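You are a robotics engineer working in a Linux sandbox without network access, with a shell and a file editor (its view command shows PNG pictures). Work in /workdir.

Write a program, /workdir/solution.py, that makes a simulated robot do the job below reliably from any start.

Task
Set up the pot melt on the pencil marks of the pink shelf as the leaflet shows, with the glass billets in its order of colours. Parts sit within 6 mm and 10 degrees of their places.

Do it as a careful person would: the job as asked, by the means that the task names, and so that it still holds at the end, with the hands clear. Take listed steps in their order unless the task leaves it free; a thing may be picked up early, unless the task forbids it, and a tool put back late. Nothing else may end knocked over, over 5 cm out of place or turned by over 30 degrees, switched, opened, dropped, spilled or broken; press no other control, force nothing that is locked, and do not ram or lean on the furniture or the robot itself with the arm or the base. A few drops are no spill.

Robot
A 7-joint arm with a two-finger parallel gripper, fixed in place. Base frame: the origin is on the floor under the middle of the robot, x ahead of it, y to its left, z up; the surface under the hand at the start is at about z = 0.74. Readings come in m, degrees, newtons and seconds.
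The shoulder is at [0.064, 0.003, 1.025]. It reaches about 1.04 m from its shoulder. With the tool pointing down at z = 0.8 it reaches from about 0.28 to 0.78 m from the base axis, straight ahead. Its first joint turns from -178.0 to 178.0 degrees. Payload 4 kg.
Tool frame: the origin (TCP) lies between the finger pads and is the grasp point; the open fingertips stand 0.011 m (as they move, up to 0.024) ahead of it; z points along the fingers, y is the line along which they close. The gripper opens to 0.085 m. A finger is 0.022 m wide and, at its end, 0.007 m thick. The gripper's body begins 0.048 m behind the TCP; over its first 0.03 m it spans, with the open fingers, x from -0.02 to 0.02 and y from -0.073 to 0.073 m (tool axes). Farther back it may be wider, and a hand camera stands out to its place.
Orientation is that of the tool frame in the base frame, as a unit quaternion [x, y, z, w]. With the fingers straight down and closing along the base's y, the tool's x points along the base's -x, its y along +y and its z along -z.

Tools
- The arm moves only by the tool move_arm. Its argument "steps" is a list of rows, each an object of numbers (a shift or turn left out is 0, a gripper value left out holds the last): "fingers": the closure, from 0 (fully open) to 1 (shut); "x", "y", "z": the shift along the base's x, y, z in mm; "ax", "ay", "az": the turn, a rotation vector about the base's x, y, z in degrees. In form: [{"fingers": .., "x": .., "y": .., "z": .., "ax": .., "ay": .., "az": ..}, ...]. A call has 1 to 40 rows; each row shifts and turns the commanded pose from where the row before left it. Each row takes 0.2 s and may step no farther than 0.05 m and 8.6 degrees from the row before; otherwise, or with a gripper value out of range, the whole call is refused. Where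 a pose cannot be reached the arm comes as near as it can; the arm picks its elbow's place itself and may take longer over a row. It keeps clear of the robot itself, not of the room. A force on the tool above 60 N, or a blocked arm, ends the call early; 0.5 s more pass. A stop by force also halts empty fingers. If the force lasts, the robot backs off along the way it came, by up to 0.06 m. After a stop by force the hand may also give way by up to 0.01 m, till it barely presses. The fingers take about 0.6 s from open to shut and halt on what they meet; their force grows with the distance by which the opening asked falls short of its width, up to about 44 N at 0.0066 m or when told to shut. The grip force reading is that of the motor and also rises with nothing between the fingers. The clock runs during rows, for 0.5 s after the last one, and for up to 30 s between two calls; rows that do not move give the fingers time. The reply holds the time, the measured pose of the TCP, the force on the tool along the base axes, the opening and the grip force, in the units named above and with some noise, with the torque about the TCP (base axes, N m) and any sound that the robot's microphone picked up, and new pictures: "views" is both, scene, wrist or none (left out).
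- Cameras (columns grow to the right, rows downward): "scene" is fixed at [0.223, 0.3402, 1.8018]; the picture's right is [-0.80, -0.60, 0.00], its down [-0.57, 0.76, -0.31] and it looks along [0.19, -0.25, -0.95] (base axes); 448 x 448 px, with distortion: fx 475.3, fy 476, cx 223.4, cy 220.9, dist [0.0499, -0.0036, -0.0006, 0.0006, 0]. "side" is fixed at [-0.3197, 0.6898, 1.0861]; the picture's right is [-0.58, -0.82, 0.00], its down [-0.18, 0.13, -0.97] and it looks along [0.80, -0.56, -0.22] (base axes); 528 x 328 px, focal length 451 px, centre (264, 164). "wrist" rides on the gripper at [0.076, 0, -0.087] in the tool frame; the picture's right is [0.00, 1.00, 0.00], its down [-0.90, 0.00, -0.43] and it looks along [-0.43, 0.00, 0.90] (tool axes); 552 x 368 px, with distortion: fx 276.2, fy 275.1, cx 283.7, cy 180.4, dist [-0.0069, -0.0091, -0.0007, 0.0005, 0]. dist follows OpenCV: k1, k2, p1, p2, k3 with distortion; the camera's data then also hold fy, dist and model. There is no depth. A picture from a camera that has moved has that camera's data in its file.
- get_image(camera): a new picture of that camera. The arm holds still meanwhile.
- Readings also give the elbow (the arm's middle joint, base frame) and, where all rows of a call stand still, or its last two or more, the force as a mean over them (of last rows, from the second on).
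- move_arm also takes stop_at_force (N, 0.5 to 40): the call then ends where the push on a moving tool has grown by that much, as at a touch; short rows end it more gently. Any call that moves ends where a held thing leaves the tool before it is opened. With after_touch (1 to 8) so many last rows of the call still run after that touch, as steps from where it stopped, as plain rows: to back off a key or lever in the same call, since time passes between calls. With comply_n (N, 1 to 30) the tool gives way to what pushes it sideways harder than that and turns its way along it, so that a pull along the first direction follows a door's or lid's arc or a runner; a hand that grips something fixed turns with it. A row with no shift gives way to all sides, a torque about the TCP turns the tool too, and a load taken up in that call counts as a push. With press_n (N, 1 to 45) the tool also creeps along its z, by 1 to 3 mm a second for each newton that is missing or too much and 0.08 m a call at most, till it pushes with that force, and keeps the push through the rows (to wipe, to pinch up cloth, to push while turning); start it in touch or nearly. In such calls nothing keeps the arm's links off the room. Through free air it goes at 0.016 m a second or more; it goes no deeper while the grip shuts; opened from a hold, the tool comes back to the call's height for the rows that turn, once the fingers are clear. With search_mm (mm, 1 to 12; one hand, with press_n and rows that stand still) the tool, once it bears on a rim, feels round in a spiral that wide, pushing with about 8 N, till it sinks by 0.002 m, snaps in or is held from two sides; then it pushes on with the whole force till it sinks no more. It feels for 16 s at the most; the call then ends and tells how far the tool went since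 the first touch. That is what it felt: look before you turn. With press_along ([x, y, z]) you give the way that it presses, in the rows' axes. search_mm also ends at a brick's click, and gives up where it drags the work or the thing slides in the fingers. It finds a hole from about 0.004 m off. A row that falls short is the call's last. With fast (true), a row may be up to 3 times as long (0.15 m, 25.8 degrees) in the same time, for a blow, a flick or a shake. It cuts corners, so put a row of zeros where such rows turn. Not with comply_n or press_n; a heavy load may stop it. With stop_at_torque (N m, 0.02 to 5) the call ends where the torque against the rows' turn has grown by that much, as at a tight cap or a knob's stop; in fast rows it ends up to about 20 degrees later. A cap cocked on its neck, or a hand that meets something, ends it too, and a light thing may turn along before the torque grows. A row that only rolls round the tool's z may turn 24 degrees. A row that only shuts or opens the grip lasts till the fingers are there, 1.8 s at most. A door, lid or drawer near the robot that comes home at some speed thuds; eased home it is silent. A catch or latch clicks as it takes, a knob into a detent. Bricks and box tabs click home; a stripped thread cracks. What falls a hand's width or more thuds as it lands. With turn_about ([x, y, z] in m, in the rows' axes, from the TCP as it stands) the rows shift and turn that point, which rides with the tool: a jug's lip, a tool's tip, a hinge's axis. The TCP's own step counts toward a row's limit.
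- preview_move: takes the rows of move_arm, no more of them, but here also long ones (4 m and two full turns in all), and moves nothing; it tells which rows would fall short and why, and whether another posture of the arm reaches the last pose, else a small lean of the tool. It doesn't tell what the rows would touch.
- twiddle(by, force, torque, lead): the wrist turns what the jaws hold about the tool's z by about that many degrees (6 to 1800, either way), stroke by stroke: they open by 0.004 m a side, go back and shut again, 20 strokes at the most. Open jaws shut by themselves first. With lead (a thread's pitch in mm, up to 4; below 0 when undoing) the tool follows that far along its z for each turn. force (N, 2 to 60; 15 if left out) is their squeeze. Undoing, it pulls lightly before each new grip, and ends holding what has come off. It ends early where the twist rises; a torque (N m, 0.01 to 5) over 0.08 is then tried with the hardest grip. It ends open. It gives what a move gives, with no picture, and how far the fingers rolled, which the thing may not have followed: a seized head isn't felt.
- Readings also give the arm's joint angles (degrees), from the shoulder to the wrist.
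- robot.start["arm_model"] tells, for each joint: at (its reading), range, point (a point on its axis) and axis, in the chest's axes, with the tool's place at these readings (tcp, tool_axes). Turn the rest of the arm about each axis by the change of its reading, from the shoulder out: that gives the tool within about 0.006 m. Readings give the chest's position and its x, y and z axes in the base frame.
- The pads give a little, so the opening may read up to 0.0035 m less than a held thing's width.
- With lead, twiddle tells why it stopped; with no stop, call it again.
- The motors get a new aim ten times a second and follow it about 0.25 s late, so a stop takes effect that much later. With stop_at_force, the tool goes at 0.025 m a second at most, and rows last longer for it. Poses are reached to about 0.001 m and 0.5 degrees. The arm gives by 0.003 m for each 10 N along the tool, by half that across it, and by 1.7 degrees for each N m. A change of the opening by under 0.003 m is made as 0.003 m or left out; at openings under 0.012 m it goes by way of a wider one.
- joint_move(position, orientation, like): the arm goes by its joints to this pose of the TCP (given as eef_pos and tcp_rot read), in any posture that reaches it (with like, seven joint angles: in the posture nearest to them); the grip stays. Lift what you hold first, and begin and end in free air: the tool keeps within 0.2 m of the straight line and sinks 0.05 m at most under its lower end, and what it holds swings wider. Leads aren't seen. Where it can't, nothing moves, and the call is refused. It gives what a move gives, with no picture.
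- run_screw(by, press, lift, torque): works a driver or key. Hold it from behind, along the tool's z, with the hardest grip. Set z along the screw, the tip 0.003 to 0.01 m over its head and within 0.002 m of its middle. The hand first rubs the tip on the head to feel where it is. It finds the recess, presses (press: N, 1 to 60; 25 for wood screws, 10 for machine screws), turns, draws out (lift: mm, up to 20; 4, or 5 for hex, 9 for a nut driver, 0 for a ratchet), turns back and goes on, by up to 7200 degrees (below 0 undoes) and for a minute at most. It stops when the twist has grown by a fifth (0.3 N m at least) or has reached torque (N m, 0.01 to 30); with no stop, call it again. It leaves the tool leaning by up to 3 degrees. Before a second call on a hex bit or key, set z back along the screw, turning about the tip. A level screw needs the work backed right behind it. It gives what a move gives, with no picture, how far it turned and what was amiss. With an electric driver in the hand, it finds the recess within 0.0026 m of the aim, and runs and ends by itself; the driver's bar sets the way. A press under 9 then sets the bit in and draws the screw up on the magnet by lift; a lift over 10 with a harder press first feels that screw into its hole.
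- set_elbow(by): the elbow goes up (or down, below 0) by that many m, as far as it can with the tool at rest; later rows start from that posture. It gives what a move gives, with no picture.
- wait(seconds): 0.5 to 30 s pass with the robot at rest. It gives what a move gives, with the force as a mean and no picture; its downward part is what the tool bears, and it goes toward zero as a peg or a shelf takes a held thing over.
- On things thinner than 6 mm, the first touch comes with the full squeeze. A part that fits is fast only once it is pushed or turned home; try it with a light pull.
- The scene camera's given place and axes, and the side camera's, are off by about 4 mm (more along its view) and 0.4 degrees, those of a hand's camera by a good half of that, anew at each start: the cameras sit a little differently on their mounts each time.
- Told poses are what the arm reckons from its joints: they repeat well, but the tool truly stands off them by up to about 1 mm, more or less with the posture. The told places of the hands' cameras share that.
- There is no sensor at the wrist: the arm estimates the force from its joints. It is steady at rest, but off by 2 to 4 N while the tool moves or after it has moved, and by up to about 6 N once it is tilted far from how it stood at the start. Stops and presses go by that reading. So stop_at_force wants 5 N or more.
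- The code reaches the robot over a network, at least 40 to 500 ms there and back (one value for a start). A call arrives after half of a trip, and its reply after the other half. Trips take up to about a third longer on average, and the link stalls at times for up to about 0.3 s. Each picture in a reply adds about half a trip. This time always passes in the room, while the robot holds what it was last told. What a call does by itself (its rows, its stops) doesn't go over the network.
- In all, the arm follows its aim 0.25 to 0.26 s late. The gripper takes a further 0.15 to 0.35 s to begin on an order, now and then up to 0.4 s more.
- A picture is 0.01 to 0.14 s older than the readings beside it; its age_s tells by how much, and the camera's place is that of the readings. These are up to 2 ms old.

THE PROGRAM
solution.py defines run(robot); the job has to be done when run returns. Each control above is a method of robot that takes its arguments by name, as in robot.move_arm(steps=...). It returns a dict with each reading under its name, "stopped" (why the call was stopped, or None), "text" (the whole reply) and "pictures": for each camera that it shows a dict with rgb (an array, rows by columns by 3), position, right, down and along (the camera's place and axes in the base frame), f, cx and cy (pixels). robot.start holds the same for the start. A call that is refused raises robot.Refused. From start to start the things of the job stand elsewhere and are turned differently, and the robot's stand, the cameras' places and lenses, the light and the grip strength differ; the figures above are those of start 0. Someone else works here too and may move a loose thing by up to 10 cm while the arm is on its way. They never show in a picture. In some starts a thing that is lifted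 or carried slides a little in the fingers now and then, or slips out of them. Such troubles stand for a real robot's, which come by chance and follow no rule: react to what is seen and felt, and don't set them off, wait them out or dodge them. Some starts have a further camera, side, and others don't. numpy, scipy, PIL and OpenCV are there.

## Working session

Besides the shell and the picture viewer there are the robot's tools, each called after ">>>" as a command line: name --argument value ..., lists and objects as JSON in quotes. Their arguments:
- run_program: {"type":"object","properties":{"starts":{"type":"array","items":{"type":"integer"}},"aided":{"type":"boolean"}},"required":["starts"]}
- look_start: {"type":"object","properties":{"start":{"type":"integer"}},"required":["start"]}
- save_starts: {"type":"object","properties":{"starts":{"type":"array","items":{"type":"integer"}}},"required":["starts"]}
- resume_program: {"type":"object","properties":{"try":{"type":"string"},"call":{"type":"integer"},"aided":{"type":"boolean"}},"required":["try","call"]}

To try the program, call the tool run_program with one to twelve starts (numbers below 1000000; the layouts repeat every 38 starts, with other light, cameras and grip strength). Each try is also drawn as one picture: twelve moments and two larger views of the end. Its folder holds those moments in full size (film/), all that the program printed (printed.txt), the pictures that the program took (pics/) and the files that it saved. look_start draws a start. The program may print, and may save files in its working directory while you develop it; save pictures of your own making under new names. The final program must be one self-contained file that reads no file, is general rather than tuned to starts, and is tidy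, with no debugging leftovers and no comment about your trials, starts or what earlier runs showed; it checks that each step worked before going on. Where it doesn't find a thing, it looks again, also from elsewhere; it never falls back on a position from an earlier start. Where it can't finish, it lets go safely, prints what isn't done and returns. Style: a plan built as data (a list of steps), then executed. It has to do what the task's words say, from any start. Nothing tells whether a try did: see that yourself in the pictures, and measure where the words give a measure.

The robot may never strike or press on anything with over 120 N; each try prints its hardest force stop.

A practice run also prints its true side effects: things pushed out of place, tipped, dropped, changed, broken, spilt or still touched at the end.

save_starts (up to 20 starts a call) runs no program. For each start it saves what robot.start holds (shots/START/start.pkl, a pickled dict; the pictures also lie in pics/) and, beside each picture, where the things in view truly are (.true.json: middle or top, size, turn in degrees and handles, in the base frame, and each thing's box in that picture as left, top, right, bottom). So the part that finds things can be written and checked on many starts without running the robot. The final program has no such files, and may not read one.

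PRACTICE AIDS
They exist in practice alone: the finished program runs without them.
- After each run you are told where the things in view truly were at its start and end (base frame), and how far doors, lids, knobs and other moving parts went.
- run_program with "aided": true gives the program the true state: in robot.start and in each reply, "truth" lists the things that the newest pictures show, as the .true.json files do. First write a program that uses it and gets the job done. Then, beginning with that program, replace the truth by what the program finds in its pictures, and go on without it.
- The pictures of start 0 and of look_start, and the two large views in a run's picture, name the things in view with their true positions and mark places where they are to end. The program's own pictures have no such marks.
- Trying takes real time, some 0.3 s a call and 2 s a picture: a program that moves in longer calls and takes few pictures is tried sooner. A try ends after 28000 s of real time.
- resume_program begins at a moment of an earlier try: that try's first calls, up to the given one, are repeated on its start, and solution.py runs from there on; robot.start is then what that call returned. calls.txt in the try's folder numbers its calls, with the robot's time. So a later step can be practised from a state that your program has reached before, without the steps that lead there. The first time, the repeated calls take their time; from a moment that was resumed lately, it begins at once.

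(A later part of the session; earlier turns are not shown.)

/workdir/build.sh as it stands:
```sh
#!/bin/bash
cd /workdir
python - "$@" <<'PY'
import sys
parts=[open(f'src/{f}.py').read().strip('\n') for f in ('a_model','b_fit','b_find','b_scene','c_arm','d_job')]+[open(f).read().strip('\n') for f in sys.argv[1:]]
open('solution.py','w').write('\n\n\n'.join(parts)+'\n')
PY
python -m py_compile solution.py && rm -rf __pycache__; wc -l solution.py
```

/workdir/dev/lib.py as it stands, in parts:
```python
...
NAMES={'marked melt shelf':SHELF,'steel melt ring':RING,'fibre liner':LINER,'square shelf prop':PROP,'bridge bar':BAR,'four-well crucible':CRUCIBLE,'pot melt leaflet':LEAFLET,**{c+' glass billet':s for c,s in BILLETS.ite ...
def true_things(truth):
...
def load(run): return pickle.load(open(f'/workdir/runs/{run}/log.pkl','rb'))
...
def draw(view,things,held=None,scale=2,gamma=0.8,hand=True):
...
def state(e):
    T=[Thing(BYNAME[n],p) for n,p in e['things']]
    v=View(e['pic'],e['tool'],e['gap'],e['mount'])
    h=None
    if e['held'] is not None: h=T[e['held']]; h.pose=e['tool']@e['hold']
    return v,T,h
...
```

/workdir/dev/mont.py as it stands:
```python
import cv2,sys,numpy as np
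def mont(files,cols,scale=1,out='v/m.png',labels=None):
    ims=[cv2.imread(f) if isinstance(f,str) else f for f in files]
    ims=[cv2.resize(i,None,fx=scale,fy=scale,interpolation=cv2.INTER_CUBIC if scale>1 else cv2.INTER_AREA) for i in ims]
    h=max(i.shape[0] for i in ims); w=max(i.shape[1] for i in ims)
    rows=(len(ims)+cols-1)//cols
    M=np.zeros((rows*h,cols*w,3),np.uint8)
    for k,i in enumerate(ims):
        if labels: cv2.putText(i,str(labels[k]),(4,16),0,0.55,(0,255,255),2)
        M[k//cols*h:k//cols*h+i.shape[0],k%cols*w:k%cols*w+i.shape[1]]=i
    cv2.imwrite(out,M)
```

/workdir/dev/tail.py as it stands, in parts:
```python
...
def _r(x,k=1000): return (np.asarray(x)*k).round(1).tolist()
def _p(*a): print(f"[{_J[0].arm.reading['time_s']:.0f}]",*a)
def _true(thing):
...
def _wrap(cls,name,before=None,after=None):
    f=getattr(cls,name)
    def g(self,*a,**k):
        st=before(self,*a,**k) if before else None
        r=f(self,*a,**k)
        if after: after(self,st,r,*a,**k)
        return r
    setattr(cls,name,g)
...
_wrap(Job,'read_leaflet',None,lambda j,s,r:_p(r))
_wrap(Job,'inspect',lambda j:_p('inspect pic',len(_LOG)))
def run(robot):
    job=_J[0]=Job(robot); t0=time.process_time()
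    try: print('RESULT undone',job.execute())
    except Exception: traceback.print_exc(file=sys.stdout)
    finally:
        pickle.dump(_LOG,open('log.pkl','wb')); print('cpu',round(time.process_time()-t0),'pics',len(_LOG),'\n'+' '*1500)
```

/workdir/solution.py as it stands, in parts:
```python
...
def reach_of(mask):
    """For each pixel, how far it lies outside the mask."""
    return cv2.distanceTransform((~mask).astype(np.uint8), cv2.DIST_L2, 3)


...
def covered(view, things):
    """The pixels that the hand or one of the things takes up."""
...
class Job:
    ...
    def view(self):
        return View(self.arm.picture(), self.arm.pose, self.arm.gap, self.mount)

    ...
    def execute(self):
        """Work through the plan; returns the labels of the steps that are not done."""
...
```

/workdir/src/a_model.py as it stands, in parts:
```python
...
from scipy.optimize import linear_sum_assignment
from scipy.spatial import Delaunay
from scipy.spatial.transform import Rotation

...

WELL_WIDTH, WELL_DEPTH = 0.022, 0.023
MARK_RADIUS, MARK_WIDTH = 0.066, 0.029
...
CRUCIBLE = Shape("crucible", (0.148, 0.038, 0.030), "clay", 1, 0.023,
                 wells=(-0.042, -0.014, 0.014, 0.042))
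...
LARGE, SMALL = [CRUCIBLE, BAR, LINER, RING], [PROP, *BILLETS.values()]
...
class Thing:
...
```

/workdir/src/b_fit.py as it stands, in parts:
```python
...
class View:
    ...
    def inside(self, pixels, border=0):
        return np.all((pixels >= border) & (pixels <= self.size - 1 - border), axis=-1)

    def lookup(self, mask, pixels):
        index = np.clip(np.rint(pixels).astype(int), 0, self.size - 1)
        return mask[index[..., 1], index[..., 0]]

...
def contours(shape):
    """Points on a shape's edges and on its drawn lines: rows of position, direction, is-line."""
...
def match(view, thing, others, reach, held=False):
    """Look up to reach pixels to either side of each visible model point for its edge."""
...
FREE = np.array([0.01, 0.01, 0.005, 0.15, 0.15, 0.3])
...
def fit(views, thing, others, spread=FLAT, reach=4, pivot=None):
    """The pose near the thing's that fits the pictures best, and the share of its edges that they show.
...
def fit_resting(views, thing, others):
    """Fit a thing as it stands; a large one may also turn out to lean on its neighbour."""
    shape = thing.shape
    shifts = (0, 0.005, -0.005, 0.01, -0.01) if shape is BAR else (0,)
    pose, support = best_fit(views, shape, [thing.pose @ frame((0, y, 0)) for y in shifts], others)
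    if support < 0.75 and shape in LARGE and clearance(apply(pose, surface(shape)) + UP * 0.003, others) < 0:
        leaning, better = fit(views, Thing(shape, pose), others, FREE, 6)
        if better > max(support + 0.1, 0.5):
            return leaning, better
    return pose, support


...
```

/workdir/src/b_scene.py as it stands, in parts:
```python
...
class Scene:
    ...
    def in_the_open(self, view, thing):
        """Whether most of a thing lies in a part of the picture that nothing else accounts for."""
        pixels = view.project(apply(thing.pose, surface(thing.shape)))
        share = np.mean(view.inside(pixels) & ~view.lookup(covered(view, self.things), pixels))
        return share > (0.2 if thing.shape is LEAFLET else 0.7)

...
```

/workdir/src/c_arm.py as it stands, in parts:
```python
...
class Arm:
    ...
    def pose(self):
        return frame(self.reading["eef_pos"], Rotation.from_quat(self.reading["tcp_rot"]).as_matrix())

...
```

View /workdir/runs/010_start108/film.png

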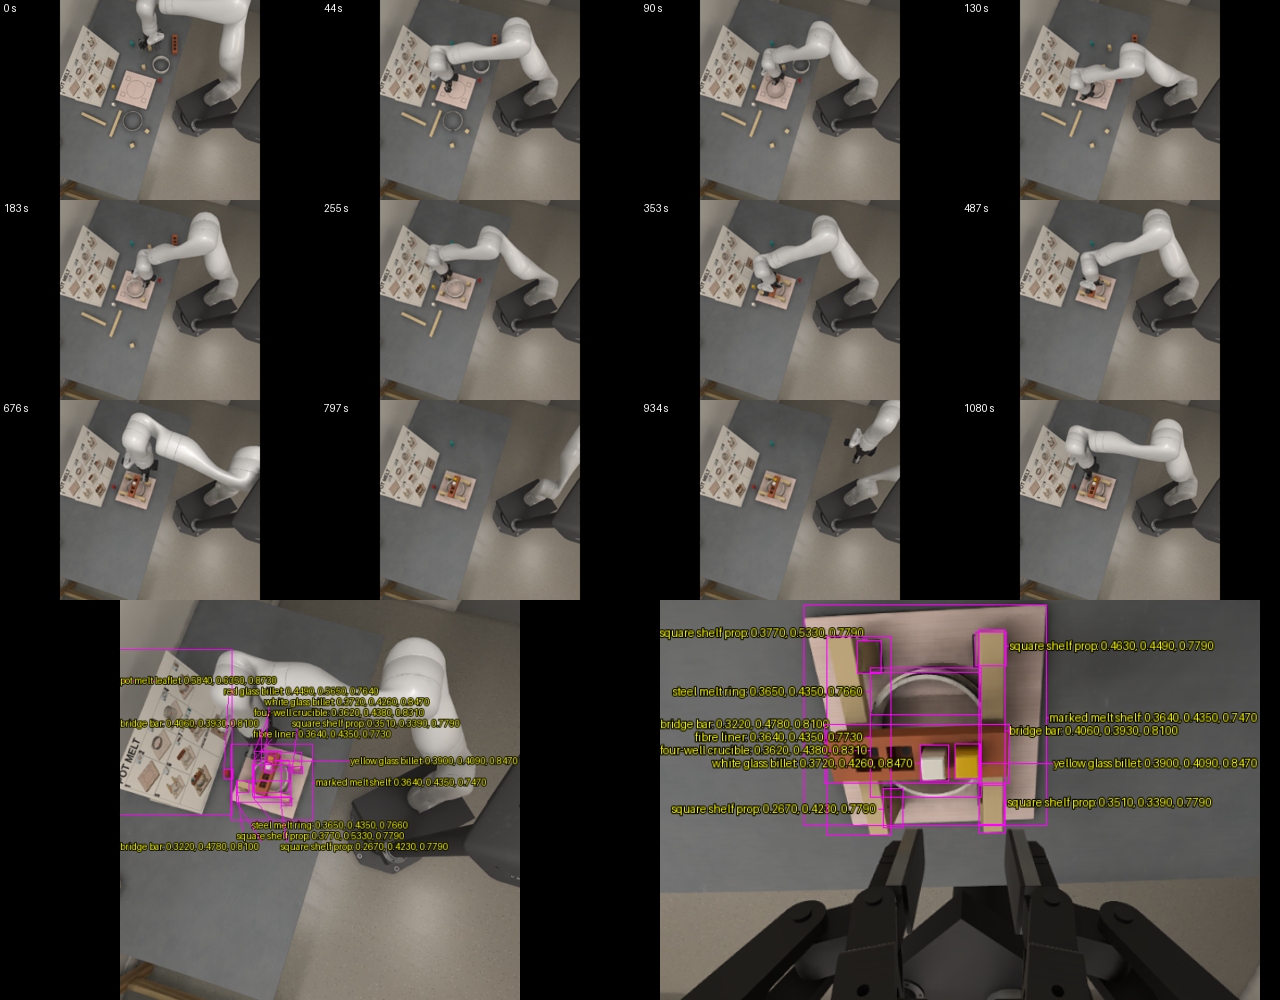

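```bash
cd /workdir/dev && cat > t30.py <<'EOF'
from lib import *
L=load('010_start108')
ims=[]
for i in range(45,58):
    e=L[i]; v,T,h=state(e)
    c=[t for t in T if t.shape is CRUCIBLE][0]; o=[t for t in T if t is not c]
    tr=[t for t in true_things(e['truth']) if t.shape is CRUCIBLE]
    m=match(v,c,o,2)
    if m.share<0.2: continue
    p,s=fit([v],c,o); p2,s2=fit([v],Thing(CRUCIBLE,p),o,FREE,6)
    print(i,e['tag'],'share',round(m.share,2),'tilt now',round(np.degrees(np.arccos(c.pose[2,2].clip(-1,1))),1),'flat',round(s,2),(p[:3,3]-tr[0].pose[:3,3])*1000 if tr else '','free',round(s2,2),round(np.degrees(np.arccos(p2[2,2].clip(-1,1))),1))
    if i in (48,49,52,53): c.pose=p; ims.append(draw(v,T,h))
cv2.imwrite('../v/a.png',np.vstack([np.hstack([i[100:620,200:900] for i in ims[:2]]),np.hstack([i[100:620,200:900] for i in ims[2:]])]))
EOF
python t30.py
```

```text
45 transfer share 1.0 tilt now 0.1 flat 0.76 [ 0.18 -0.47  0.  ] free 0.81 1.2
46 pick share 0.9 tilt now 0.1 flat 0.74 [-0.04 -0.79  0.  ] free 0.79 1.5
48 set_down share 0.95 tilt now 0.1 flat 0.75 [ 0.31 -0.71  0.  ] free 0.82 1.4
49 transfer share 0.96 tilt now 0.1 flat 0.8 [-0.46 -0.68  0.  ] free 0.81 0.9
52 set_down share 0.7 tilt now 0.1 flat 0.68 [-0.03 -0.56  0.  ] free 0.82 5.9
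53 transfer share 0.87 tilt now 5.9 flat 0.81 [ 1.05  0.93 -1.59] free 0.81 0.8
54 pick share 0.55 tilt now 5.9 flat 0.53 [ 0.75 -0.69 -1.59] free 0.86 0.7
56 set_down share 0.58 tilt now 5.9 flat 0.78 [ 1.31  1.12 -1.59] free 0.83 1.6
57 transfer share 0.8 tilt now 5.9 flat 0.82 [ 0.39  0.3  -1.59] free 0.86 1.4
```

View /workdir/v/a.png

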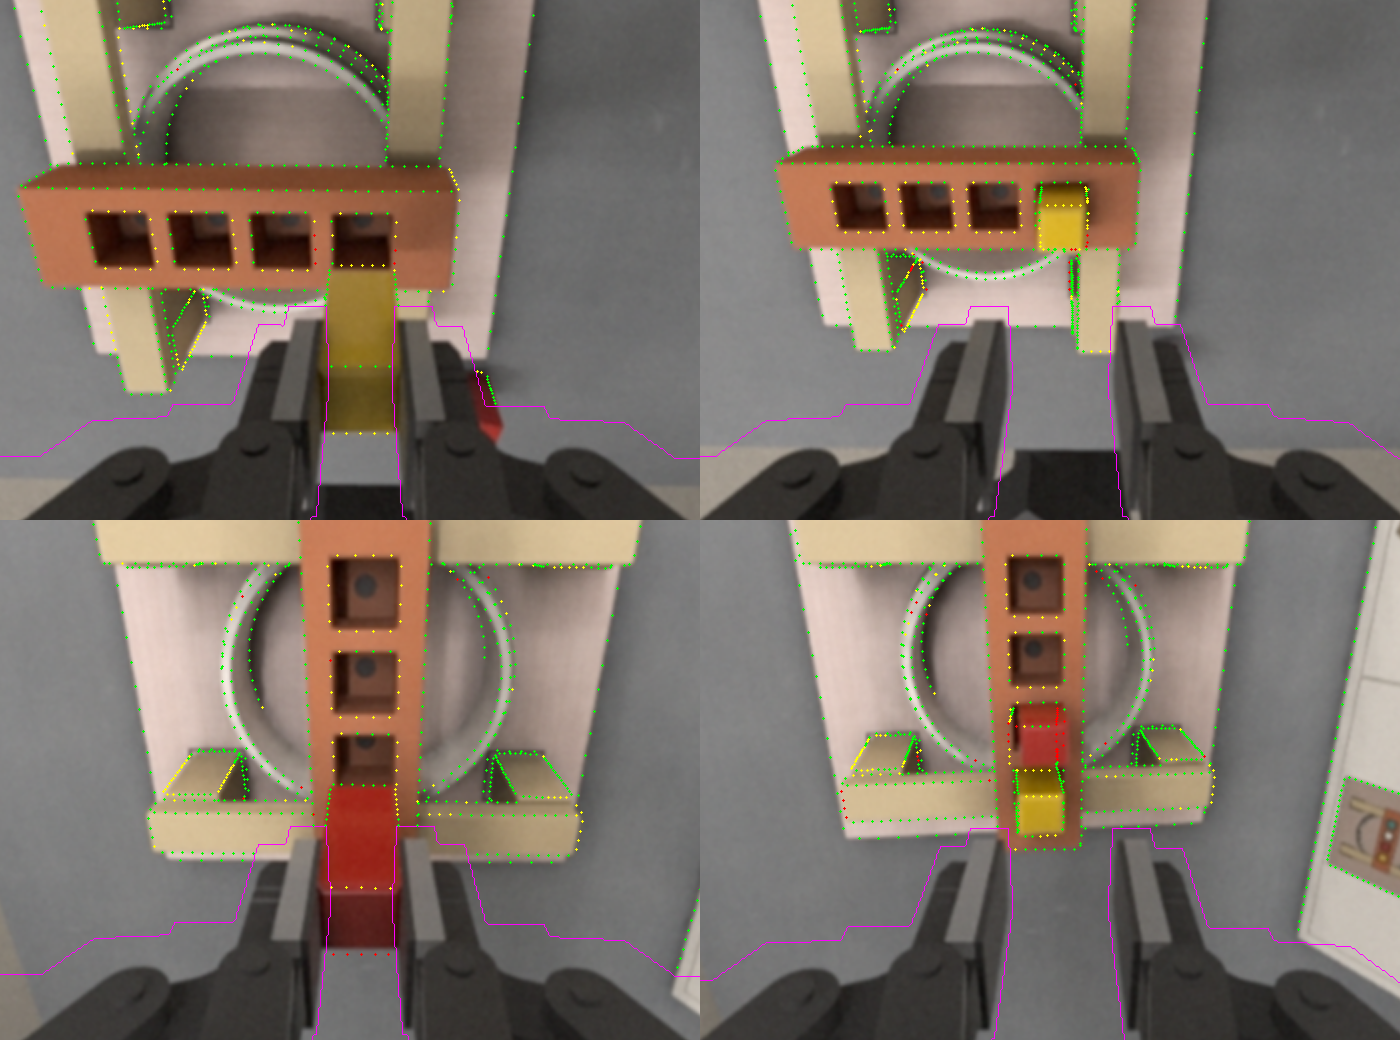

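```bash
cd /workdir/dev && cat > t31.py <<'EOF'
from lib import *
import json
for s in range(38):
    seen=set()
    for f in glob.glob(f'/workdir/shots/{s}/pics/*.true.json'):
        d=json.load(open(f)); d=d if isinstance(d,list) else d.get('things',d)
        for t in d:
            if t.get('tilt') and t['name'] in NAMES and 'leaflet' not in t['name']: seen.add((t['name'],t['tilt'],tuple(t['centre'])))
    if seen: print(s,seen)
res={}
for run in sorted(glob.glob('/workdir/runs/010_*')):
    L=load(os.path.basename(run))
    for i,e in enumerate(L):
        if e['tag'] not in ('set_down',) : continue
        v,T,h=state(e)
        if h is None or 'billet' not in h.shape.name: continue
        c=[t for t in T if t.shape is CRUCIBLE][0]; o=[t for t in T if t is not c]
        if c.pose[2,2]<0.9995 or c.pose[2,3]<0.8: continue
        for w in (0.022,0.0215,0.021,0.0205,0.020):
            WELL_WIDTH=w; import lib; lib.WELL_WIDTH=w; contours.cache_clear()
            p,s=fit([v],c,o)
            res.setdefault(run[-3:],{}).setdefault(w,[]).append(s)
for r,d in res.items(): print(r,{w:round(float(np.mean(x)),2) for w,x in d.items()})
EOF
python t31.py
```

```text
103 {0.022: 0.89, 0.0215: 0.93, 0.021: 0.95, 0.0205: 0.95, 0.02: 0.93}
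104 {0.022: 0.8, 0.0215: 0.89, 0.021: 0.94, 0.0205: 0.95, 0.02: 0.95}
105 {0.022: 0.84, 0.0215: 0.92, 0.021: 0.97, 0.0205: 0.97, 0.02: 0.96}
106 {0.022: 0.8, 0.0215: 0.87, 0.021: 0.93, 0.0205: 0.95, 0.02: 0.94}
107 {0.022: 0.87, 0.0215: 0.91, 0.021: 0.94, 0.0205: 0.94, 0.02: 0.95}
108 {0.022: 0.58, 0.0215: 0.66, 0.021: 0.73, 0.0205: 0.75, 0.02: 0.75}
109 {0.022: 0.87, 0.0215: 0.89, 0.021: 0.9, 0.0205: 0.91, 0.02: 0.93}
110 {0.022: 0.87, 0.0215: 0.92, 0.021: 0.94, 0.0205: 0.94, 0.02: 0.93}
```

```bash
cd /workdir/dev && cat > t32.py <<'EOF'
from lib import *
L=load('010_start108')
ims=[]
for i in (75,76,111,112):
    e=L[i]; v,T,h=state(e); T2=state(L[i+1 if i in(76,112) else i+2])[1]
    ims.append(draw(v,[t for t in T2 if t.shape.name=='white billet'],scale=1))
cv2.imwrite('../v/a.png',np.vstack([np.hstack(ims[:2]),np.hstack(ims[2:])]))
EOF
python t32.py
```

```text
(no output)
```

View /workdir/v/a.png

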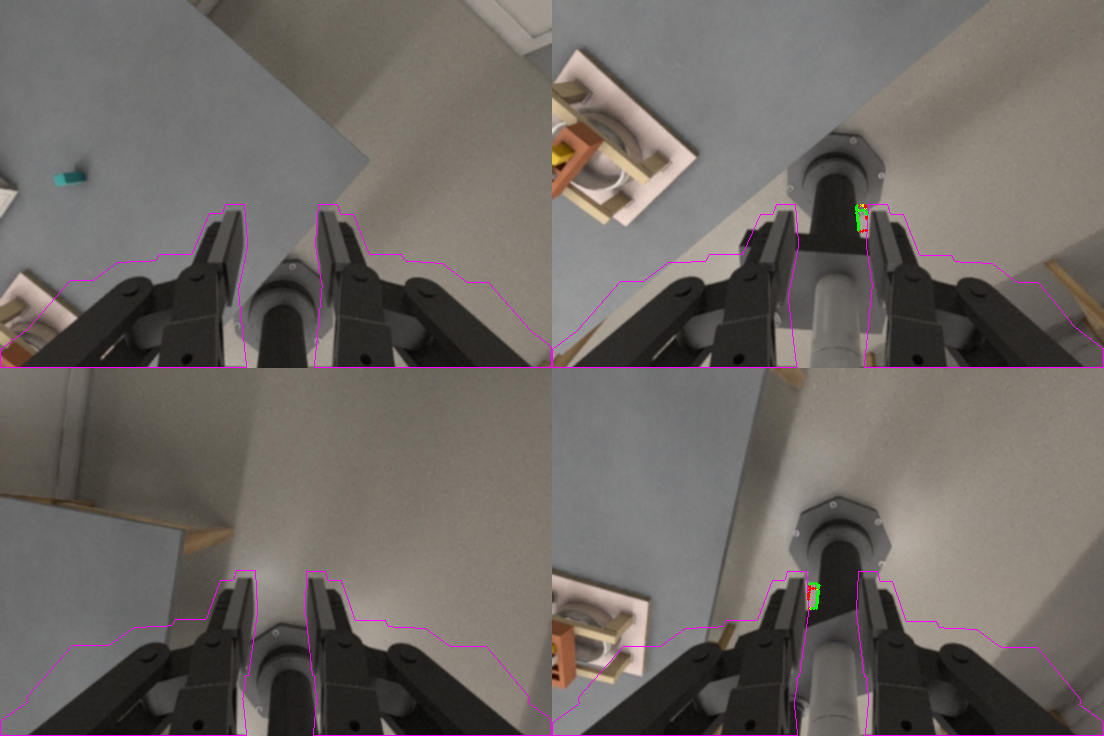

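```bash
cd /workdir && python - <<'PY'
def sub(p,*pairs):
    s=open(p).read()
    for a,b in pairs:
        assert s.count(a)==1,(p,a,s.count(a))
        s=s.replace(a,b)
    open(p,'w').write(s)
sub('src/a_model.py',("WELL_WIDTH, WELL_DEPTH = 0.022, 0.023","WELL_WIDTH, WELL_DEPTH = 0.021, 0.023"),("from scipy.spatial import Delaunay\n",""))
sub('src/b_fit.py',("if support < 0.75 and shape in LARGE","if support < 0.55 and shape in LARGE"),("if better > max(support + 0.1, 0.5):","if better > max(support + 0.15, 0.6):"))
sub('src/b_scene.py',("""        share = np.mean(view.inside(pixels) & ~view.lookup(covered(view, self.things), pixels))
""","""        taken = covered(view, self.things) | (reach_of(view.hand > 0) < 9)
        share = np.mean(view.inside(pixels) & ~view.lookup(taken, pixels))
"""))
sub('dev/tail.py',("""def _p(*a): print(f"[{_J[0].arm.reading['time_s']:.0f}]",*a)""","""_F=open('dev.txt','w')
def _p(*a): print(f"[{_J[0].arm.reading['time_s']:.0f}]",*a,file=_F,flush=True)
_print=print
def print(*a,**k):
    if 'file' in k: _print(*a,**k)
    else: _p(*a)"""),
("""    try: print('RESULT undone',job.execute())
    except Exception: traceback.print_exc(file=sys.stdout)""","""    try: r=job.execute(); print('RESULT undone',r); _print('RESULT undone',r)
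    except Exception: traceback.print_exc(file=_F); _print('CRASH')"""),
(""",'\\n'+' '*1500)""",")"),
("_wrap(Job,'inspect'","_wrap(Job,'recover',lambda j:j.load and _p('   recover: gap',j.arm.gap,'tool',_r(j.arm.pose[:3,3]),'origin',_r(j.load.origin[:3,3])))\n_wrap(Job,'inspect'"))
PY
./build.sh dev/tail.py; grep -n Delaunay solution.py
cat > dev/summ.sh <<'EOF'
#!/bin/bash
for d in /workdir/runs/$1*; do echo "== $(basename $d)"; grep -E 'Setback|LOST|found \[|no grip|recover|Error|RESULT|cpu' $d/dev.txt | cut -c1-190; done
EOF
chmod +x dev/summ.sh
```

```text
1493 solution.py
```

>>> run_program --starts '[111,112,113,114,115,116,117,118,119,120,121,122]' --aided true

```text
start 111: the program ran to its end; ended at 542 s after 312 calls; force stops 0; side effects: none; picture: runs/011_start111/film.png
truly, at the start (base frame, m): marked melt shelf middle [0.35, 0.415, 0.747], turned -48.0 degrees; steel melt ring middle [0.095, 0.54, 0.752], turned 125.0 degrees; fibre liner middle [0.671, 0.047, 0.759], turned 136.0 degrees; square shelf prop middle [0.062, 0.721, 0.765], turned 175.0 degrees; square shelf prop middle [0.357, 0.658, 0.765], turned -107.0 degrees; square shelf prop middle [0.671, 0.372, 0.765], turned -120.0 degrees; square shelf prop middle [0.761, 0.245, 0.765], turned 26.0 degrees; bridge bar middle [0.19, 0.619, 0.746], turned 43.0 degrees; bridge bar middle [0.251, 0.81, 0.746], turned -37.0 degrees; four-well crucible middle [0.621, 0.309, 0.755], turned 128.0 degrees; teal glass billet middle [0.558, 0.175, 0.764], turned 66.0 degrees; white glass billet middle [0.581, 0.442, 0.764], turned 145.0 degrees; red glass billet middle [0.603, 0.218, 0.764], turned 16.0 degrees; yellow glass billet middle [0.481, 0.511, 0.764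], turned -14.0 degrees
truly, at the end (base frame, m): marked melt shelf middle [0.35, 0.415, 0.747], turned -48.0 degrees; steel melt ring middle [0.351, 0.415, 0.766], turned 97.0 degrees; fibre liner middle [0.352, 0.415, 0.773], turned 178.0 degrees; square shelf prop middle [0.369, 0.513, 0.779], turned 132.0 degrees; square shelf prop middle [0.252, 0.41, 0.779], turned -49.0 degrees; square shelf prop middle [0.333, 0.319, 0.779], turned -48.0 degrees; square shelf prop middle [0.449, 0.423, 0.779], turned 132.0 degrees; bridge bar middle [0.311, 0.461, 0.81], turned -49.0 degrees; bridge bar middle [0.392, 0.371, 0.81], turned 131.0 degrees; four-well crucible middle [0.35, 0.417, 0.831], turned -48.0 degrees; teal glass billet middle [0.321, 0.449, 0.847], turned -138.0 degrees; white glass billet middle [0.341, 0.427, 0.847], turned -49.0 degrees; red glass billet middle [0.36, 0.406, 0.847], turned 41.0 degrees; yellow glass billet middle [0.378, 0.385, 0.847], turned -49.0 degrees; pot melt leaflet middle [0.587, 0.647, 0.873], turned -47.0 degrees
RESULT undone []

start 112: the program ran to its end; ended at 493 s after 298 calls; force stops 0; side effects: none; picture: runs/011_start112/film.png
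truly, at the start (base frame, m): marked melt shelf middle [0.413, 0.431, 0.747], turned -42.0 degrees; steel melt ring middle [0.19, 0.496, 0.752], turned 134.0 degrees; fibre liner middle [0.489, 0.18, 0.759], turned -35.0 degrees; square shelf prop middle [0.182, 0.751, 0.765], turned -153.0 degrees; square shelf prop middle [0.115, 0.639, 0.765], turned -125.0 degrees; square shelf prop middle [0.749, 0.108, 0.765], turned 47.0 degrees; square shelf prop middle [0.721, 0.223, 0.765], turned -34.0 degrees; bridge bar middle [0.245, 0.636, 0.746], turned 30.0 degrees; bridge bar middle [0.335, 0.687, 0.746], turned 69.0 degrees; four-well crucible middle [0.602, 0.262, 0.755], turned 143.0 degrees; teal glass billet middle [0.697, 0.083, 0.764], turned 73.0 degrees; white glass billet middle [0.638, 0.111, 0.764], turned 148.0 degrees; red glass billet middle [0.616, 0.402, 0.764], turned -40.0 degrees; yellow glass billet middle [0.507, 0.557, 0.764], turned -52.0 degrees
truly, at the end (base frame, m): marked melt shelf middle [0.413, 0.431, 0.747], turned -42.0 degrees; steel melt ring middle [0.414, 0.431, 0.766], turned 93.0 degrees; fibre liner middle [0.414, 0.431, 0.773], turned 23.0 degrees; square shelf prop middle [0.421, 0.53, 0.779], turned 138.0 degrees; square shelf prop middle [0.317, 0.414, 0.779], turned 138.0 degrees; square shelf prop middle [0.51, 0.449, 0.779], turned 138.0 degrees; square shelf prop middle [0.406, 0.334, 0.779], turned 48.0 degrees; bridge bar middle [0.369, 0.472, 0.81], turned -42.0 degrees; bridge bar middle [0.458, 0.391, 0.81], turned -42.0 degrees; four-well crucible middle [0.414, 0.43, 0.831], turned 138.0 degrees; teal glass billet middle [0.384, 0.457, 0.847], turned 48.0 degrees; white glass billet middle [0.405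, 0.44, 0.847], turned 138.0 degrees; red glass billet middle [0.425, 0.421, 0.847], turned -42.0 degrees; yellow glass billet middle [0.445, 0.403, 0.847], turned 48.0 degrees; pot melt leaflet middle [0.579, 0.672, 0.873], turned -45.0 degrees
RESULT undone []

start 113: the program ran to its end; ended at 489 s after 307 calls; force stops 0; side effects: none; picture: runs/011_start113/film.png
truly, at the start (base frame, m): marked melt shelf middle [0.465, 0.0, 0.747], turned -90.0 degrees; steel melt ring middle [0.428, 0.225, 0.752], turned 81.0 degrees; fibre liner middle [0.418, -0.352, 0.759], turned 107.0 degrees; square shelf prop middle [0.535, 0.27, 0.765], turned 130.0 degrees; square shelf prop middle [0.384, 0.341, 0.765], turned 159.0 degrees; square shelf prop middle [0.6, -0.213, 0.765], turned 24.0 degrees; square shelf prop middle [0.301, -0.395, 0.765], turned 121.0 degrees; bridge bar middle [0.596, 0.437, 0.746], turned -112.0 degrees; bridge bar middle [0.691, 0.297, 0.746], turned -70.0 degrees; four-well crucible middle [0.688, -0.344, 0.755], turned -164.0 degrees; teal glass billet middle [0.543, -0.307, 0.764], turned -67.0 degrees; white glass billet middle [0.428, -0.151, 0.764], turned 102.0 degrees; red glass billet middle [0.61, -0.116, 0.764], turned 161.0 degrees; yellow glass billet middle [0.473, -0.177, 0.764], turned 150.0 degrees; pot melt leaflet middle [0.761, 0.022, 0.873], turned -91.0 degrees
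truly, at the end (base frame, m): marked melt shelf middle [0.465, 0.0, 0.747], turned -90.0 degrees; steel melt ring middle [0.466, 0.0, 0.766], turned -8.0 degrees; fibre liner middle [0.466, -0.001, 0.773], turned 178.0 degrees; square shelf prop middle [0.389, 0.06, 0.779], turned -180.0 degrees; square shelf prop middle [0.544, 0.06, 0.779], turned 90.0 degrees; square shelf prop middle [0.389, -0.059, 0.779], turned 90.0 degrees; square shelf prop middle [0.544, -0.06, 0.779], turned 180.0 degrees; bridge bar middle [0.466, -0.06, 0.81], turned -90.0 degrees; bridge bar middle [0.466, 0.06, 0.81], turned -90.0 degrees; four-well crucible middle [0.465, 0.0, 0.831], turned -90.0 degrees; teal glass billet middle [0.465, 0.041, 0.847], turned -91.0 degrees; white glass billet middle [0.465, 0.013, 0.847], turned 90.0 degrees; red glass billet middle [0.465, -0.014, 0.847], turned 89.0 degrees; yellow glass billet middle [0.465, -0.041, 0.847], turned 180.0 degrees; pot melt leaflet middle [0.761, 0.022, 0.873], turned -91.0 degrees
RESULT undone []

start 114: the program ran to its end; ended at 536 s after 283 calls; force stops 0; side effects: none; picture: runs/011_start114/film.png
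truly, at the start (base frame, m): marked melt shelf middle [0.465, 0.1, 0.747], turned -90.0 degrees; steel melt ring middle [0.387, 0.371, 0.752], turned -89.0 degrees; fibre liner middle [0.349, -0.159, 0.759], turned -24.0 degrees; square shelf prop middle [0.266, 0.209, 0.765], turned -136.0 degrees; square shelf prop middle [0.373, 0.274, 0.765], turned -2.0 degrees; square shelf prop middle [0.293, 0.048, 0.765], turned -175.0 degrees; square shelf prop middle [0.619, -0.101, 0.765], turned -108.0 degrees; bridge bar middle [0.633, 0.295, 0.746], turned -66.0 degrees; bridge bar middle [0.472, 0.485, 0.746], turned -93.0 degrees; four-well crucible middle [0.524, -0.108, 0.755], turned -93.0 degrees; teal glass billet middle [0.631, 0.078, 0.764], turned -19.0 degrees; white glass billet middle [0.313, -0.016, 0.764], turned 132.0 degrees; red glass billet middle [0.569, -0.303, 0.764], turned 98.0 degrees; yellow glass billet middle [0.617, 0.155, 0.764], turned -174.0 degrees; pot melt leaflet middle [0.774, 0.013, 0.873], turned -87.0 degrees
truly, at the end (base frame, m): marked melt shelf middle [0.465, 0.1, 0.747], turned -90.0 degrees; steel melt ring middle [0.466, 0.1, 0.766], turned -179.0 degrees; fibre liner middle [0.422, -0.092, 0.759], turned -24.0 degrees; square shelf prop middle [0.544, 0.041, 0.779], turned -91.0 degrees; square shelf prop middle [0.389, 0.16, 0.779], turned -90.0 degrees; square shelf prop middle [0.388, 0.042, 0.779], turned -89.0 degrees; square shelf prop middle [0.543, 0.161, 0.779], turned -180.0 degrees; bridge bar middle [0.466, 0.161, 0.81], turned -90.0 degrees; bridge bar middle [0.465, 0.041, 0.81], turned -90.0 degrees; four-well crucible middle [0.466, 0.101, 0.831], turned 90.0 degrees; teal glass billet middle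 [0.466, 0.143, 0.847], turned 1.0 degrees; white glass billet middle [0.466, 0.116, 0.847], turned 90.0 degrees; red glass billet middle [0.466, 0.089, 0.847], turned -90.0 degrees; yellow glass billet middle [0.466, 0.059, 0.847], turned -90.0 degrees; pot melt leaflet middle [0.774, 0.013, 0.873], turned -87.0 degrees
RESULT undone []

start 115: the program ran to its end; ended at 465 s after 302 calls; force stops 0; side effects: none; picture: runs/011_start115/film.png
truly, at the start (base frame, m): marked melt shelf middle [0.329, 0.4, 0.747], turned -45.0 degrees; steel melt ring middle [0.05, 0.464, 0.752], turned -9.0 degrees; fibre liner middle [0.462, 0.124, 0.759], turned 49.0 degrees; square shelf prop middle [0.182, 0.77, 0.765], turned 138.0 degrees; square shelf prop middle [-0.08, 0.553, 0.765], turned -128.0 degrees; square shelf prop middle [0.684, 0.12, 0.765], turned 9.0 degrees; square shelf prop middle [0.601, 0.112, 0.765], turned 104.0 degrees; bridge bar middle [-0.024, 0.704, 0.746], turned 147.0 degrees; bridge bar middle [0.201, 0.638, 0.746], turned -5.0 degrees; four-well crucible middle [0.522, 0.208, 0.755], turned 133.0 degrees; teal glass billet middle [0.635, 0.278, 0.764], turned -135.0 degrees; white glass billet middle [0.237, 0.271, 0.764], turned 37.0 degrees; red glass billet middle [0.275, 0.231, 0.764], turned -70.0 degrees; yellow glass billet middle [0.529, 0.279, 0.764], turned -121.0 degrees
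truly, at the end (base frame, m): marked melt shelf middle [0.329, 0.4, 0.747], turned -45.0 degrees; steel melt ring middle [0.33, 0.4, 0.766], turned -55.0 degrees; fibre liner middle [0.33, 0.399, 0.773], turned -147.0 degrees; square shelf prop middle [0.341, 0.497, 0.779], turned -135.0 degrees; square shelf prop middle [0.232, 0.388, 0.779], turned 135.0 degrees; square shelf prop middle [0.427, 0.413, 0.779], turned -45.0 degrees; square shelf prop middle [0.317, 0.303, 0.779], turned 46.0 degrees; bridge bar middle [0.371, 0.358, 0.81], turned 135.0 degrees; bridge bar middle [0.287, 0.442, 0.81], turned -45.0 degrees; four-well crucible middle [0.329, 0.4, 0.831], turned -44.0 degrees; teal glass billet middle [0.3, 0.429, 0.847], turned 46.0 degrees; white glass billet middle [0.319, 0.408, 0.847], turned 46.0 degrees; red glass billet middle [0.339, 0.39, 0.847], turned -45.0 degrees; yellow glass billet middle [0.359, 0.372, 0.847], turned -45.0 degrees; pot melt leaflet middle [0.486, 0.68, 0.873], turned -46.0 degrees
RESULT undone []

start 116: the program ran to its end; ended at 558 s after 292 calls; force stops 0; side effects: none; picture: runs/011_start116/film.png
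truly, at the start (base frame, m): marked melt shelf middle [0.435, 0.362, 0.747], turned 152.0 degrees; steel melt ring middle [0.225, 0.55, 0.752], turned 14.0 degrees; fibre liner middle [0.58, 0.191, 0.759], turned -45.0 degrees; square shelf prop middle [0.178, 0.702, 0.765], turned 22.0 degrees; square shelf prop middle [0.369, 0.744, 0.765], turned -31.0 degrees; square shelf prop middle [0.578, 0.028, 0.765], turned -39.0 degrees; square shelf prop middle [0.667, 0.043, 0.765], turned 103.0 degrees; bridge bar middle [0.326, 0.618, 0.746], turned 48.0 degrees; bridge bar middle [0.359, 0.664, 0.746], turned 48.0 degrees; four-well crucible middle [0.758, 0.28, 0.755], turned -29.0 degrees; teal glass billet middle [0.903, 0.262, 0.764], turned -171.0 degrees; white glass billet middle [0.603, 0.475, 0.764], turned 29.0 degrees; red glass billet middle [0.648, 0.132, 0.764], turned 90.0 degrees; yellow glass billet middle [0.653, 0.274, 0.764], turned 92.0 degrees
truly, at the end (base frame, m): marked melt shelf middle [0.435, 0.362, 0.747], turned 152.0 degrees; steel melt ring middle [0.435, 0.363, 0.766], turned 6.0 degrees; fibre liner middle [0.435, 0.363, 0.773], turned -143.0 degrees; square shelf prop middle [0.524, 0.403, 0.779], turned -28.0 degrees; square shelf prop middle [0.42, 0.459, 0.779], turned -119.0 degrees; square shelf prop middle [0.345, 0.324, 0.779], turned 62.0 degrees; square shelf prop middle [0.451, 0.266, 0.779], turned -119.0 degrees; bridge bar middle [0.381, 0.39, 0.81], turned -29.0 degrees; bridge bar middle [0.487, 0.333, 0.81], turned -29.0 degrees; four-well crucible middle [0.435, 0.363, 0.831], turned -28.0 degrees; teal glass billet middle [0.398, 0.383, 0.847], turned 152.0 degrees; white glass billet middle [0.422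, 0.369, 0.847], turned -28.0 degrees; red glass billet middle [0.449, 0.356, 0.847], turned 62.0 degrees; yellow glass billet middle [0.471, 0.342, 0.847], turned 62.0 degrees; pot melt leaflet middle [0.655, 0.666, 0.873], turned -35.0 degrees
RESULT undone []

start 117: the program ran to its end; ended at 467 s after 296 calls; force stops 0; side effects: none; picture: runs/011_start117/film.png
truly, at the start (base frame, m): marked melt shelf middle [0.263, 0.506, 0.747], turned -43.0 degrees; steel melt ring middle [0.109, 0.669, 0.752], turned -59.0 degrees; fibre liner middle [0.428, 0.357, 0.759], turned 109.0 degrees; square shelf prop middle [0.008, 0.606, 0.765], turned -1.0 degrees; square shelf prop middle [0.259, 0.723, 0.765], turned -82.0 degrees; square shelf prop middle [0.535, 0.242, 0.765], turned 33.0 degrees; square shelf prop middle [0.551, 0.311, 0.765], turned -87.0 degrees; bridge bar middle [-0.078, 0.755, 0.746], turned 18.0 degrees; bridge bar middle [0.144, 0.791, 0.746], turned 42.0 degrees; four-well crucible middle [0.624, 0.454, 0.755], turned -131.0 degrees; teal glass billet middle [0.392, 0.632, 0.764], turned 102.0 degrees; white glass billet middle [0.425, 0.61, 0.764], turned -128.0 degrees; red glass billet middle [0.413, 0.173, 0.764], turned -93.0 degrees; yellow glass billet middle [0.365, 0.251, 0.764], turned 38.0 degrees
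truly, at the end (base frame, m): marked melt shelf middle [0.263, 0.506, 0.747], turned -43.0 degrees; steel melt ring middle [0.264, 0.506, 0.766], turned -101.0 degrees; fibre liner middle [0.264, 0.505, 0.773], turned -106.0 degrees; square shelf prop middle [0.166, 0.49, 0.779], turned -42.0 degrees; square shelf prop middle [0.272, 0.605, 0.779], turned -133.0 degrees; square shelf prop middle [0.36, 0.522, 0.779], turned -42.0 degrees; square shelf prop middle [0.255, 0.409, 0.779], turned -133.0 degrees; bridge bar middle [0.306, 0.465, 0.81], turned -43.0 degrees; bridge bar middle [0.218, 0.546, 0.81], turned -43.0 degrees; four-well crucible middle [0.261, 0.508, 0.831], turned -43.0 degrees; teal glass billet middle [0.23, 0.537, 0.847], turned 137.0 degrees; white glass billet middle [0.251, 0.517, 0.847], turned -133.0 degrees; red glass billet middle [0.27, 0.5, 0.847], turned 47.0 degrees; yellow glass billet middle [0.291, 0.478, 0.847], turned -43.0 degrees; pot melt leaflet middle [0.51, 0.709, 0.873], turned -43.0 degrees
RESULT undone []

start 118: the program ran to its end; ended at 499 s after 302 calls; force stops 0; side effects: none; picture: runs/011_start118/film.png
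truly, at the start (base frame, m): marked melt shelf middle [0.368, 0.388, 0.747], turned -131.0 degrees; steel melt ring middle [0.147, 0.503, 0.752], turned -144.0 degrees; fibre liner middle [0.432, 0.085, 0.759], turned -164.0 degrees; square shelf prop middle [0.068, 0.579, 0.765], turned 25.0 degrees; square shelf prop middle [0.037, 0.46, 0.765], turned -151.0 degrees; square shelf prop middle [0.637, -0.02, 0.765], turned 150.0 degrees; square shelf prop middle [0.54, 0.169, 0.765], turned 142.0 degrees; bridge bar middle [0.226, 0.595, 0.746], turned 47.0 degrees; bridge bar middle [0.299, 0.695, 0.746], turned -53.0 degrees; four-well crucible middle [0.596, 0.269, 0.755], turned -47.0 degrees; teal glass billet middle [0.633, 0.123, 0.764], turned -115.0 degrees; white glass billet middle [0.497, -0.006, 0.764], turned -26.0 degrees; red glass billet middle [0.607, 0.184, 0.764], turned -164.0 degrees; yellow glass billet middle [0.463, 0.226, 0.764], turned -54.0 degrees; pot melt leaflet middle [0.558, 0.562, 0.873], turned -42.0 degrees
truly, at the end (base frame, m): marked melt shelf middle [0.368, 0.388, 0.747], turned -131.0 degrees; steel melt ring middle [0.368, 0.388, 0.766], turned 84.0 degrees; fibre liner middle [0.368, 0.388, 0.773], turned -136.0 degrees; square shelf prop middle [0.351, 0.485, 0.779], turned 49.0 degrees; square shelf prop middle [0.269, 0.395, 0.779], turned -131.0 degrees; square shelf prop middle [0.388, 0.291, 0.779], turned 139.0 degrees; square shelf prop middle [0.467, 0.382, 0.779], turned 139.0 degrees; bridge bar middle [0.408, 0.433, 0.81], turned 49.0 degrees; bridge bar middle [0.33, 0.343, 0.81], turned 49.0 degrees; four-well crucible middle [0.369, 0.388, 0.831], turned 49.0 degrees; teal glass billet middle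 [0.397, 0.42, 0.847], turned -41.0 degrees; white glass billet middle [0.377, 0.399, 0.847], turned 49.0 degrees; red glass billet middle [0.36, 0.378, 0.847], turned 138.0 degrees; yellow glass billet middle [0.342, 0.356, 0.847], turned -41.0 degrees; pot melt leaflet middle [0.558, 0.562, 0.873], turned -42.0 degrees
RESULT undone []

start 119: the program ran to its end; ended at 287 s after 106 calls; force stops 0; side effects: none; picture: runs/011_start119/film.png
truly, at the start (base frame, m): marked melt shelf middle [0.364, 0.506, 0.747], turned -45.0 degrees; steel melt ring middle [0.115, 0.593, 0.752], turned -48.0 degrees; fibre liner middle [0.564, 0.337, 0.759], turned -56.0 degrees; square shelf prop middle [0.31, 0.35, 0.765], turned -111.0 degrees; square shelf prop middle [0.208, 0.643, 0.765], turned -16.0 degrees; square shelf prop middle [0.462, 0.187, 0.765], turned -176.0 degrees; square shelf prop middle [0.663, 0.571, 0.765], turned 79.0 degrees; bridge bar middle [0.205, 0.737, 0.746], turned 46.0 degrees; bridge bar middle [0.305, 0.771, 0.746], turned -142.0 degrees; four-well crucible middle [0.707, 0.218, 0.755], turned 8.0 degrees; teal glass billet middle [0.602, 0.096, 0.764], turned -27.0 degrees; white glass billet middle [0.437, 0.302, 0.764], turned -53.0 degrees; red glass billet middle [0.527, 0.468, 0.764], turned -54.0 degrees; yellow glass billet middle [0.542, 0.53, 0.764], turned -78.0 degrees
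truly, at the end (base frame, m): marked melt shelf middle [0.364, 0.506, 0.747], turned -45.0 degrees; steel melt ring middle [0.115, 0.593, 0.752], turned -48.0 degrees; fibre liner middle [0.564, 0.337, 0.759], turned -56.0 degrees; square shelf prop middle [0.31, 0.35, 0.765], turned -111.0 degrees; square shelf prop middle [0.208, 0.643, 0.765], turned -16.0 degrees; square shelf prop middle [0.462, 0.187, 0.765], turned -176.0 degrees; square shelf prop middle [0.663, 0.571, 0.765], turned 79.0 degrees; bridge bar middle [0.205, 0.737, 0.746], turned 46.0 degrees; bridge bar middle [0.305, 0.771, 0.746], turned -142.0 degrees; four-well crucible middle [0.707, 0.218, 0.755], turned 8.0 degrees; teal glass billet middle [0.602, 0.096, 0.764], turned -27.0 degrees; white glass billet middle [0.437, 0.302, 0.764], turned -53.0 degrees; red glass billet middle [0.527, 0.468, 0.764], turned -54.0 degrees; yellow glass billet middle [0.542, 0.53, 0.764], turned -78.0 degrees
RESULT undone ['all steps']

start 120: the program ran to its end; ended at 526 s after 334 calls; force stops 0; side effects: none; picture: runs/011_start120/film.png
truly, at the start (base frame, m): marked melt shelf middle [0.455, 0.061, 0.747], turned -86.0 degrees; steel melt ring middle [0.348, 0.293, 0.752], turned -110.0 degrees; fibre liner middle [0.35, -0.15, 0.759], turned -170.0 degrees; square shelf prop middle [0.372, 0.416, 0.765], turned -154.0 degrees; square shelf prop middle [0.36, 0.526, 0.765], turned 112.0 degrees; square shelf prop middle [0.503, -0.148, 0.765], turned 129.0 degrees; square shelf prop middle [0.525, -0.284, 0.765], turned -116.0 degrees; bridge bar middle [0.614, 0.178, 0.746], turned -1.0 degrees; bridge bar middle [0.581, 0.456, 0.746], turned -23.0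 degrees; four-well crucible middle [0.603, -0.179, 0.755], turned -89.0 degrees; teal glass billet middle [0.659, -0.147, 0.764], turned 178.0 degrees; white glass billet middle [0.389, -0.256, 0.764], turned -177.0 degrees; red glass billet middle [0.609, -0.349, 0.764], turned 123.0 degrees; yellow glass billet middle [0.467, -0.212, 0.764], turned 13.0 degrees; pot melt leaflet middle [0.759, 0.135, 0.873], turned -92.0 degrees
truly, at the end (base frame, m): marked melt shelf middle [0.455, 0.061, 0.747], turned -86.0 degrees; steel melt ring middle [0.456, 0.061, 0.766], turned 166.0 degrees; fibre liner middle [0.456, 0.062, 0.773], turned -108.0 degrees; square shelf prop middle [0.53, 0.126, 0.779], turned 93.0 degrees; square shelf prop middle [0.536, 0.005, 0.779], turned 3.0 degrees; square shelf prop middle [0.374, 0.116, 0.779], turned -177.0 degrees; square shelf prop middle [0.383, -0.003, 0.779], turned -87.0 degrees; bridge bar middle [0.451, 0.12, 0.81], turned -87.0 degrees; bridge bar middle [0.458, 0.001, 0.81], turned -86.0 degrees; four-well crucible middle [0.455, 0.061, 0.831], turned -87.0 degrees; teal glass billet middle [0.452, 0.103, 0.847], turned 4.0 degrees; white glass billet middle [0.454, 0.074, 0.847], turned -177.0 degrees; red glass billet middle [0.456, 0.045, 0.847], turned 93.0 degrees; yellow glass billet middle [0.456, 0.018, 0.847], turned 94.0 degrees; pot melt leaflet middle [0.759, 0.135, 0.873], turned -92.0 degrees
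RESULT undone []

start 121: the program ran to its end; ended at 536 s after 308 calls; force stops 0; side effects: none; picture: runs/011_start121/film.png
truly, at the start (base frame, m): marked melt shelf middle [0.421, 0.106, 0.747], turned 103.0 degrees; steel melt ring middle [0.394, 0.353, 0.752], turned -108.0 degrees; fibre liner middle [0.473, -0.128, 0.759], turned 180.0 degrees; square shelf prop middle [0.493, 0.533, 0.765], turned 164.0 degrees; square shelf prop middle [0.396, 0.552, 0.765], turned 49.0 degrees; square shelf prop middle [0.374, -0.154, 0.765], turned 71.0 degrees; square shelf prop middle [0.597, 0.073, 0.765], turned -8.0 degrees; bridge bar middle [0.575, 0.378, 0.746], turned -35.0 degrees; bridge bar middle [0.65, 0.156, 0.746], turned 178.0 degrees; four-well crucible middle [0.577, -0.155, 0.755], turned -86.0 degrees; teal glass billet middle [0.713, -0.232, 0.764], turned -23.0 degrees; white glass billet middle [0.405, -0.363, 0.764], turned -140.0 degrees; red glass billet middle [0.362, -0.281, 0.764], turned 87.0 degrees; yellow glass billet middle [0.671, -0.306, 0.764], turned 4.0 degrees; pot melt leaflet middle [0.796, 0.025, 0.873], turned -94.0 degrees
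truly, at the end (base frame, m): marked melt shelf middle [0.421, 0.106, 0.747], turned 103.0 degrees; steel melt ring middle [0.423, 0.105, 0.766], turned 176.0 degrees; fibre liner middle [0.423, 0.104, 0.773], turned -116.0 degrees; square shelf prop middle [0.484, 0.182, 0.779], turned -166.0 degrees; square shelf prop middle [0.512, 0.066, 0.779], turned -77.0 degrees; square shelf prop middle [0.359, 0.03, 0.779], turned 103.0 degrees; square shelf prop middle [0.333, 0.147, 0.779], turned 14.0 degrees; bridge bar middle [0.435, 0.047, 0.81], turned -76.0 degrees; bridge bar middle [0.408, 0.165, 0.81], turned 103.0 degrees; four-well crucible middle [0.423, 0.105, 0.831], turned -77.0 degrees; teal glass billet middle [0.413, 0.145, 0.847], turned 14.0 degrees; white glass billet middle [0.42, 0.118, 0.847], turned -167.0 degrees; red glass billet middle [0.427, 0.09, 0.847], turned 103.0 degrees; yellow glass billet middle [0.433, 0.064, 0.847], turned 103.0 degrees; pot melt leaflet middle [0.796, 0.025, 0.873], turned -94.0 degrees
RESULT undone []

start 122: the program ran to its end; ended at 619 s after 316 calls; force stops 0; side effects: none; picture: runs/011_start122/film.png
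truly, at the start (base frame, m): marked melt shelf middle [0.471, 0.38, 0.747], turned 125.0 degrees; steel melt ring middle [0.123, 0.52, 0.752], turned -123.0 degrees; fibre liner middle [0.521, 0.083, 0.759], turned 53.0 degrees; square shelf prop middle [0.172, 0.663, 0.765], turned 135.0 degrees; square shelf prop middle [0.235, 0.701, 0.765], turned 124.0 degrees; square shelf prop middle [0.754, 0.068, 0.765], turned 49.0 degrees; square shelf prop middle [0.597, 0.206, 0.765], turned -108.0 degrees; bridge bar middle [0.022, 0.72, 0.746], turned 161.0 degrees; bridge bar middle [0.275, 0.645, 0.746], turned 124.0 degrees; four-well crucible middle [0.723, 0.318, 0.755], turned -144.0 degrees; teal glass billet middle [0.645, 0.013, 0.764], turned 83.0 degrees; white glass billet middle [0.637, 0.138, 0.764], turned -55.0 degrees; red glass billet middle [0.787, 0.14, 0.764], turned 98.0 degrees; yellow glass billet middle [0.322, 0.274, 0.764], turned -77.0 degrees
truly, at the end (base frame, m): marked melt shelf middle [0.471, 0.38, 0.747], turned 125.0 degrees; steel melt ring middle [0.473, 0.38, 0.766], turned 178.0 degrees; fibre liner middle [0.474, 0.38, 0.773], turned 156.0 degrees; square shelf prop middle [0.571, 0.377, 0.779], turned 35.0 degrees; square shelf prop middle [0.502, 0.475, 0.779], turned 35.0 degrees; square shelf prop middle [0.443, 0.287, 0.779], turned 125.0 degrees; square shelf prop middle [0.374, 0.386, 0.779], turned -56.0 degrees; bridge bar middle [0.506, 0.33, 0.81], turned 125.0 degrees; bridge bar middle [0.437, 0.429, 0.81], turned 125.0 degrees; four-well crucible middle [0.472, 0.381, 0.831], turned -55.0 degrees; teal glass billet middle [0.448, 0.414, 0.847], turned 125.0 degrees; white glass billet middle [0.465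, 0.393, 0.847], turned -54.0 degrees; red glass billet middle [0.48, 0.37, 0.847], turned -145.0 degrees; yellow glass billet middle [0.496, 0.346, 0.847], turned -145.0 degrees; pot melt leaflet middle [0.614, 0.648, 0.873], turned -34.0 degrees
RESULT undone []
```

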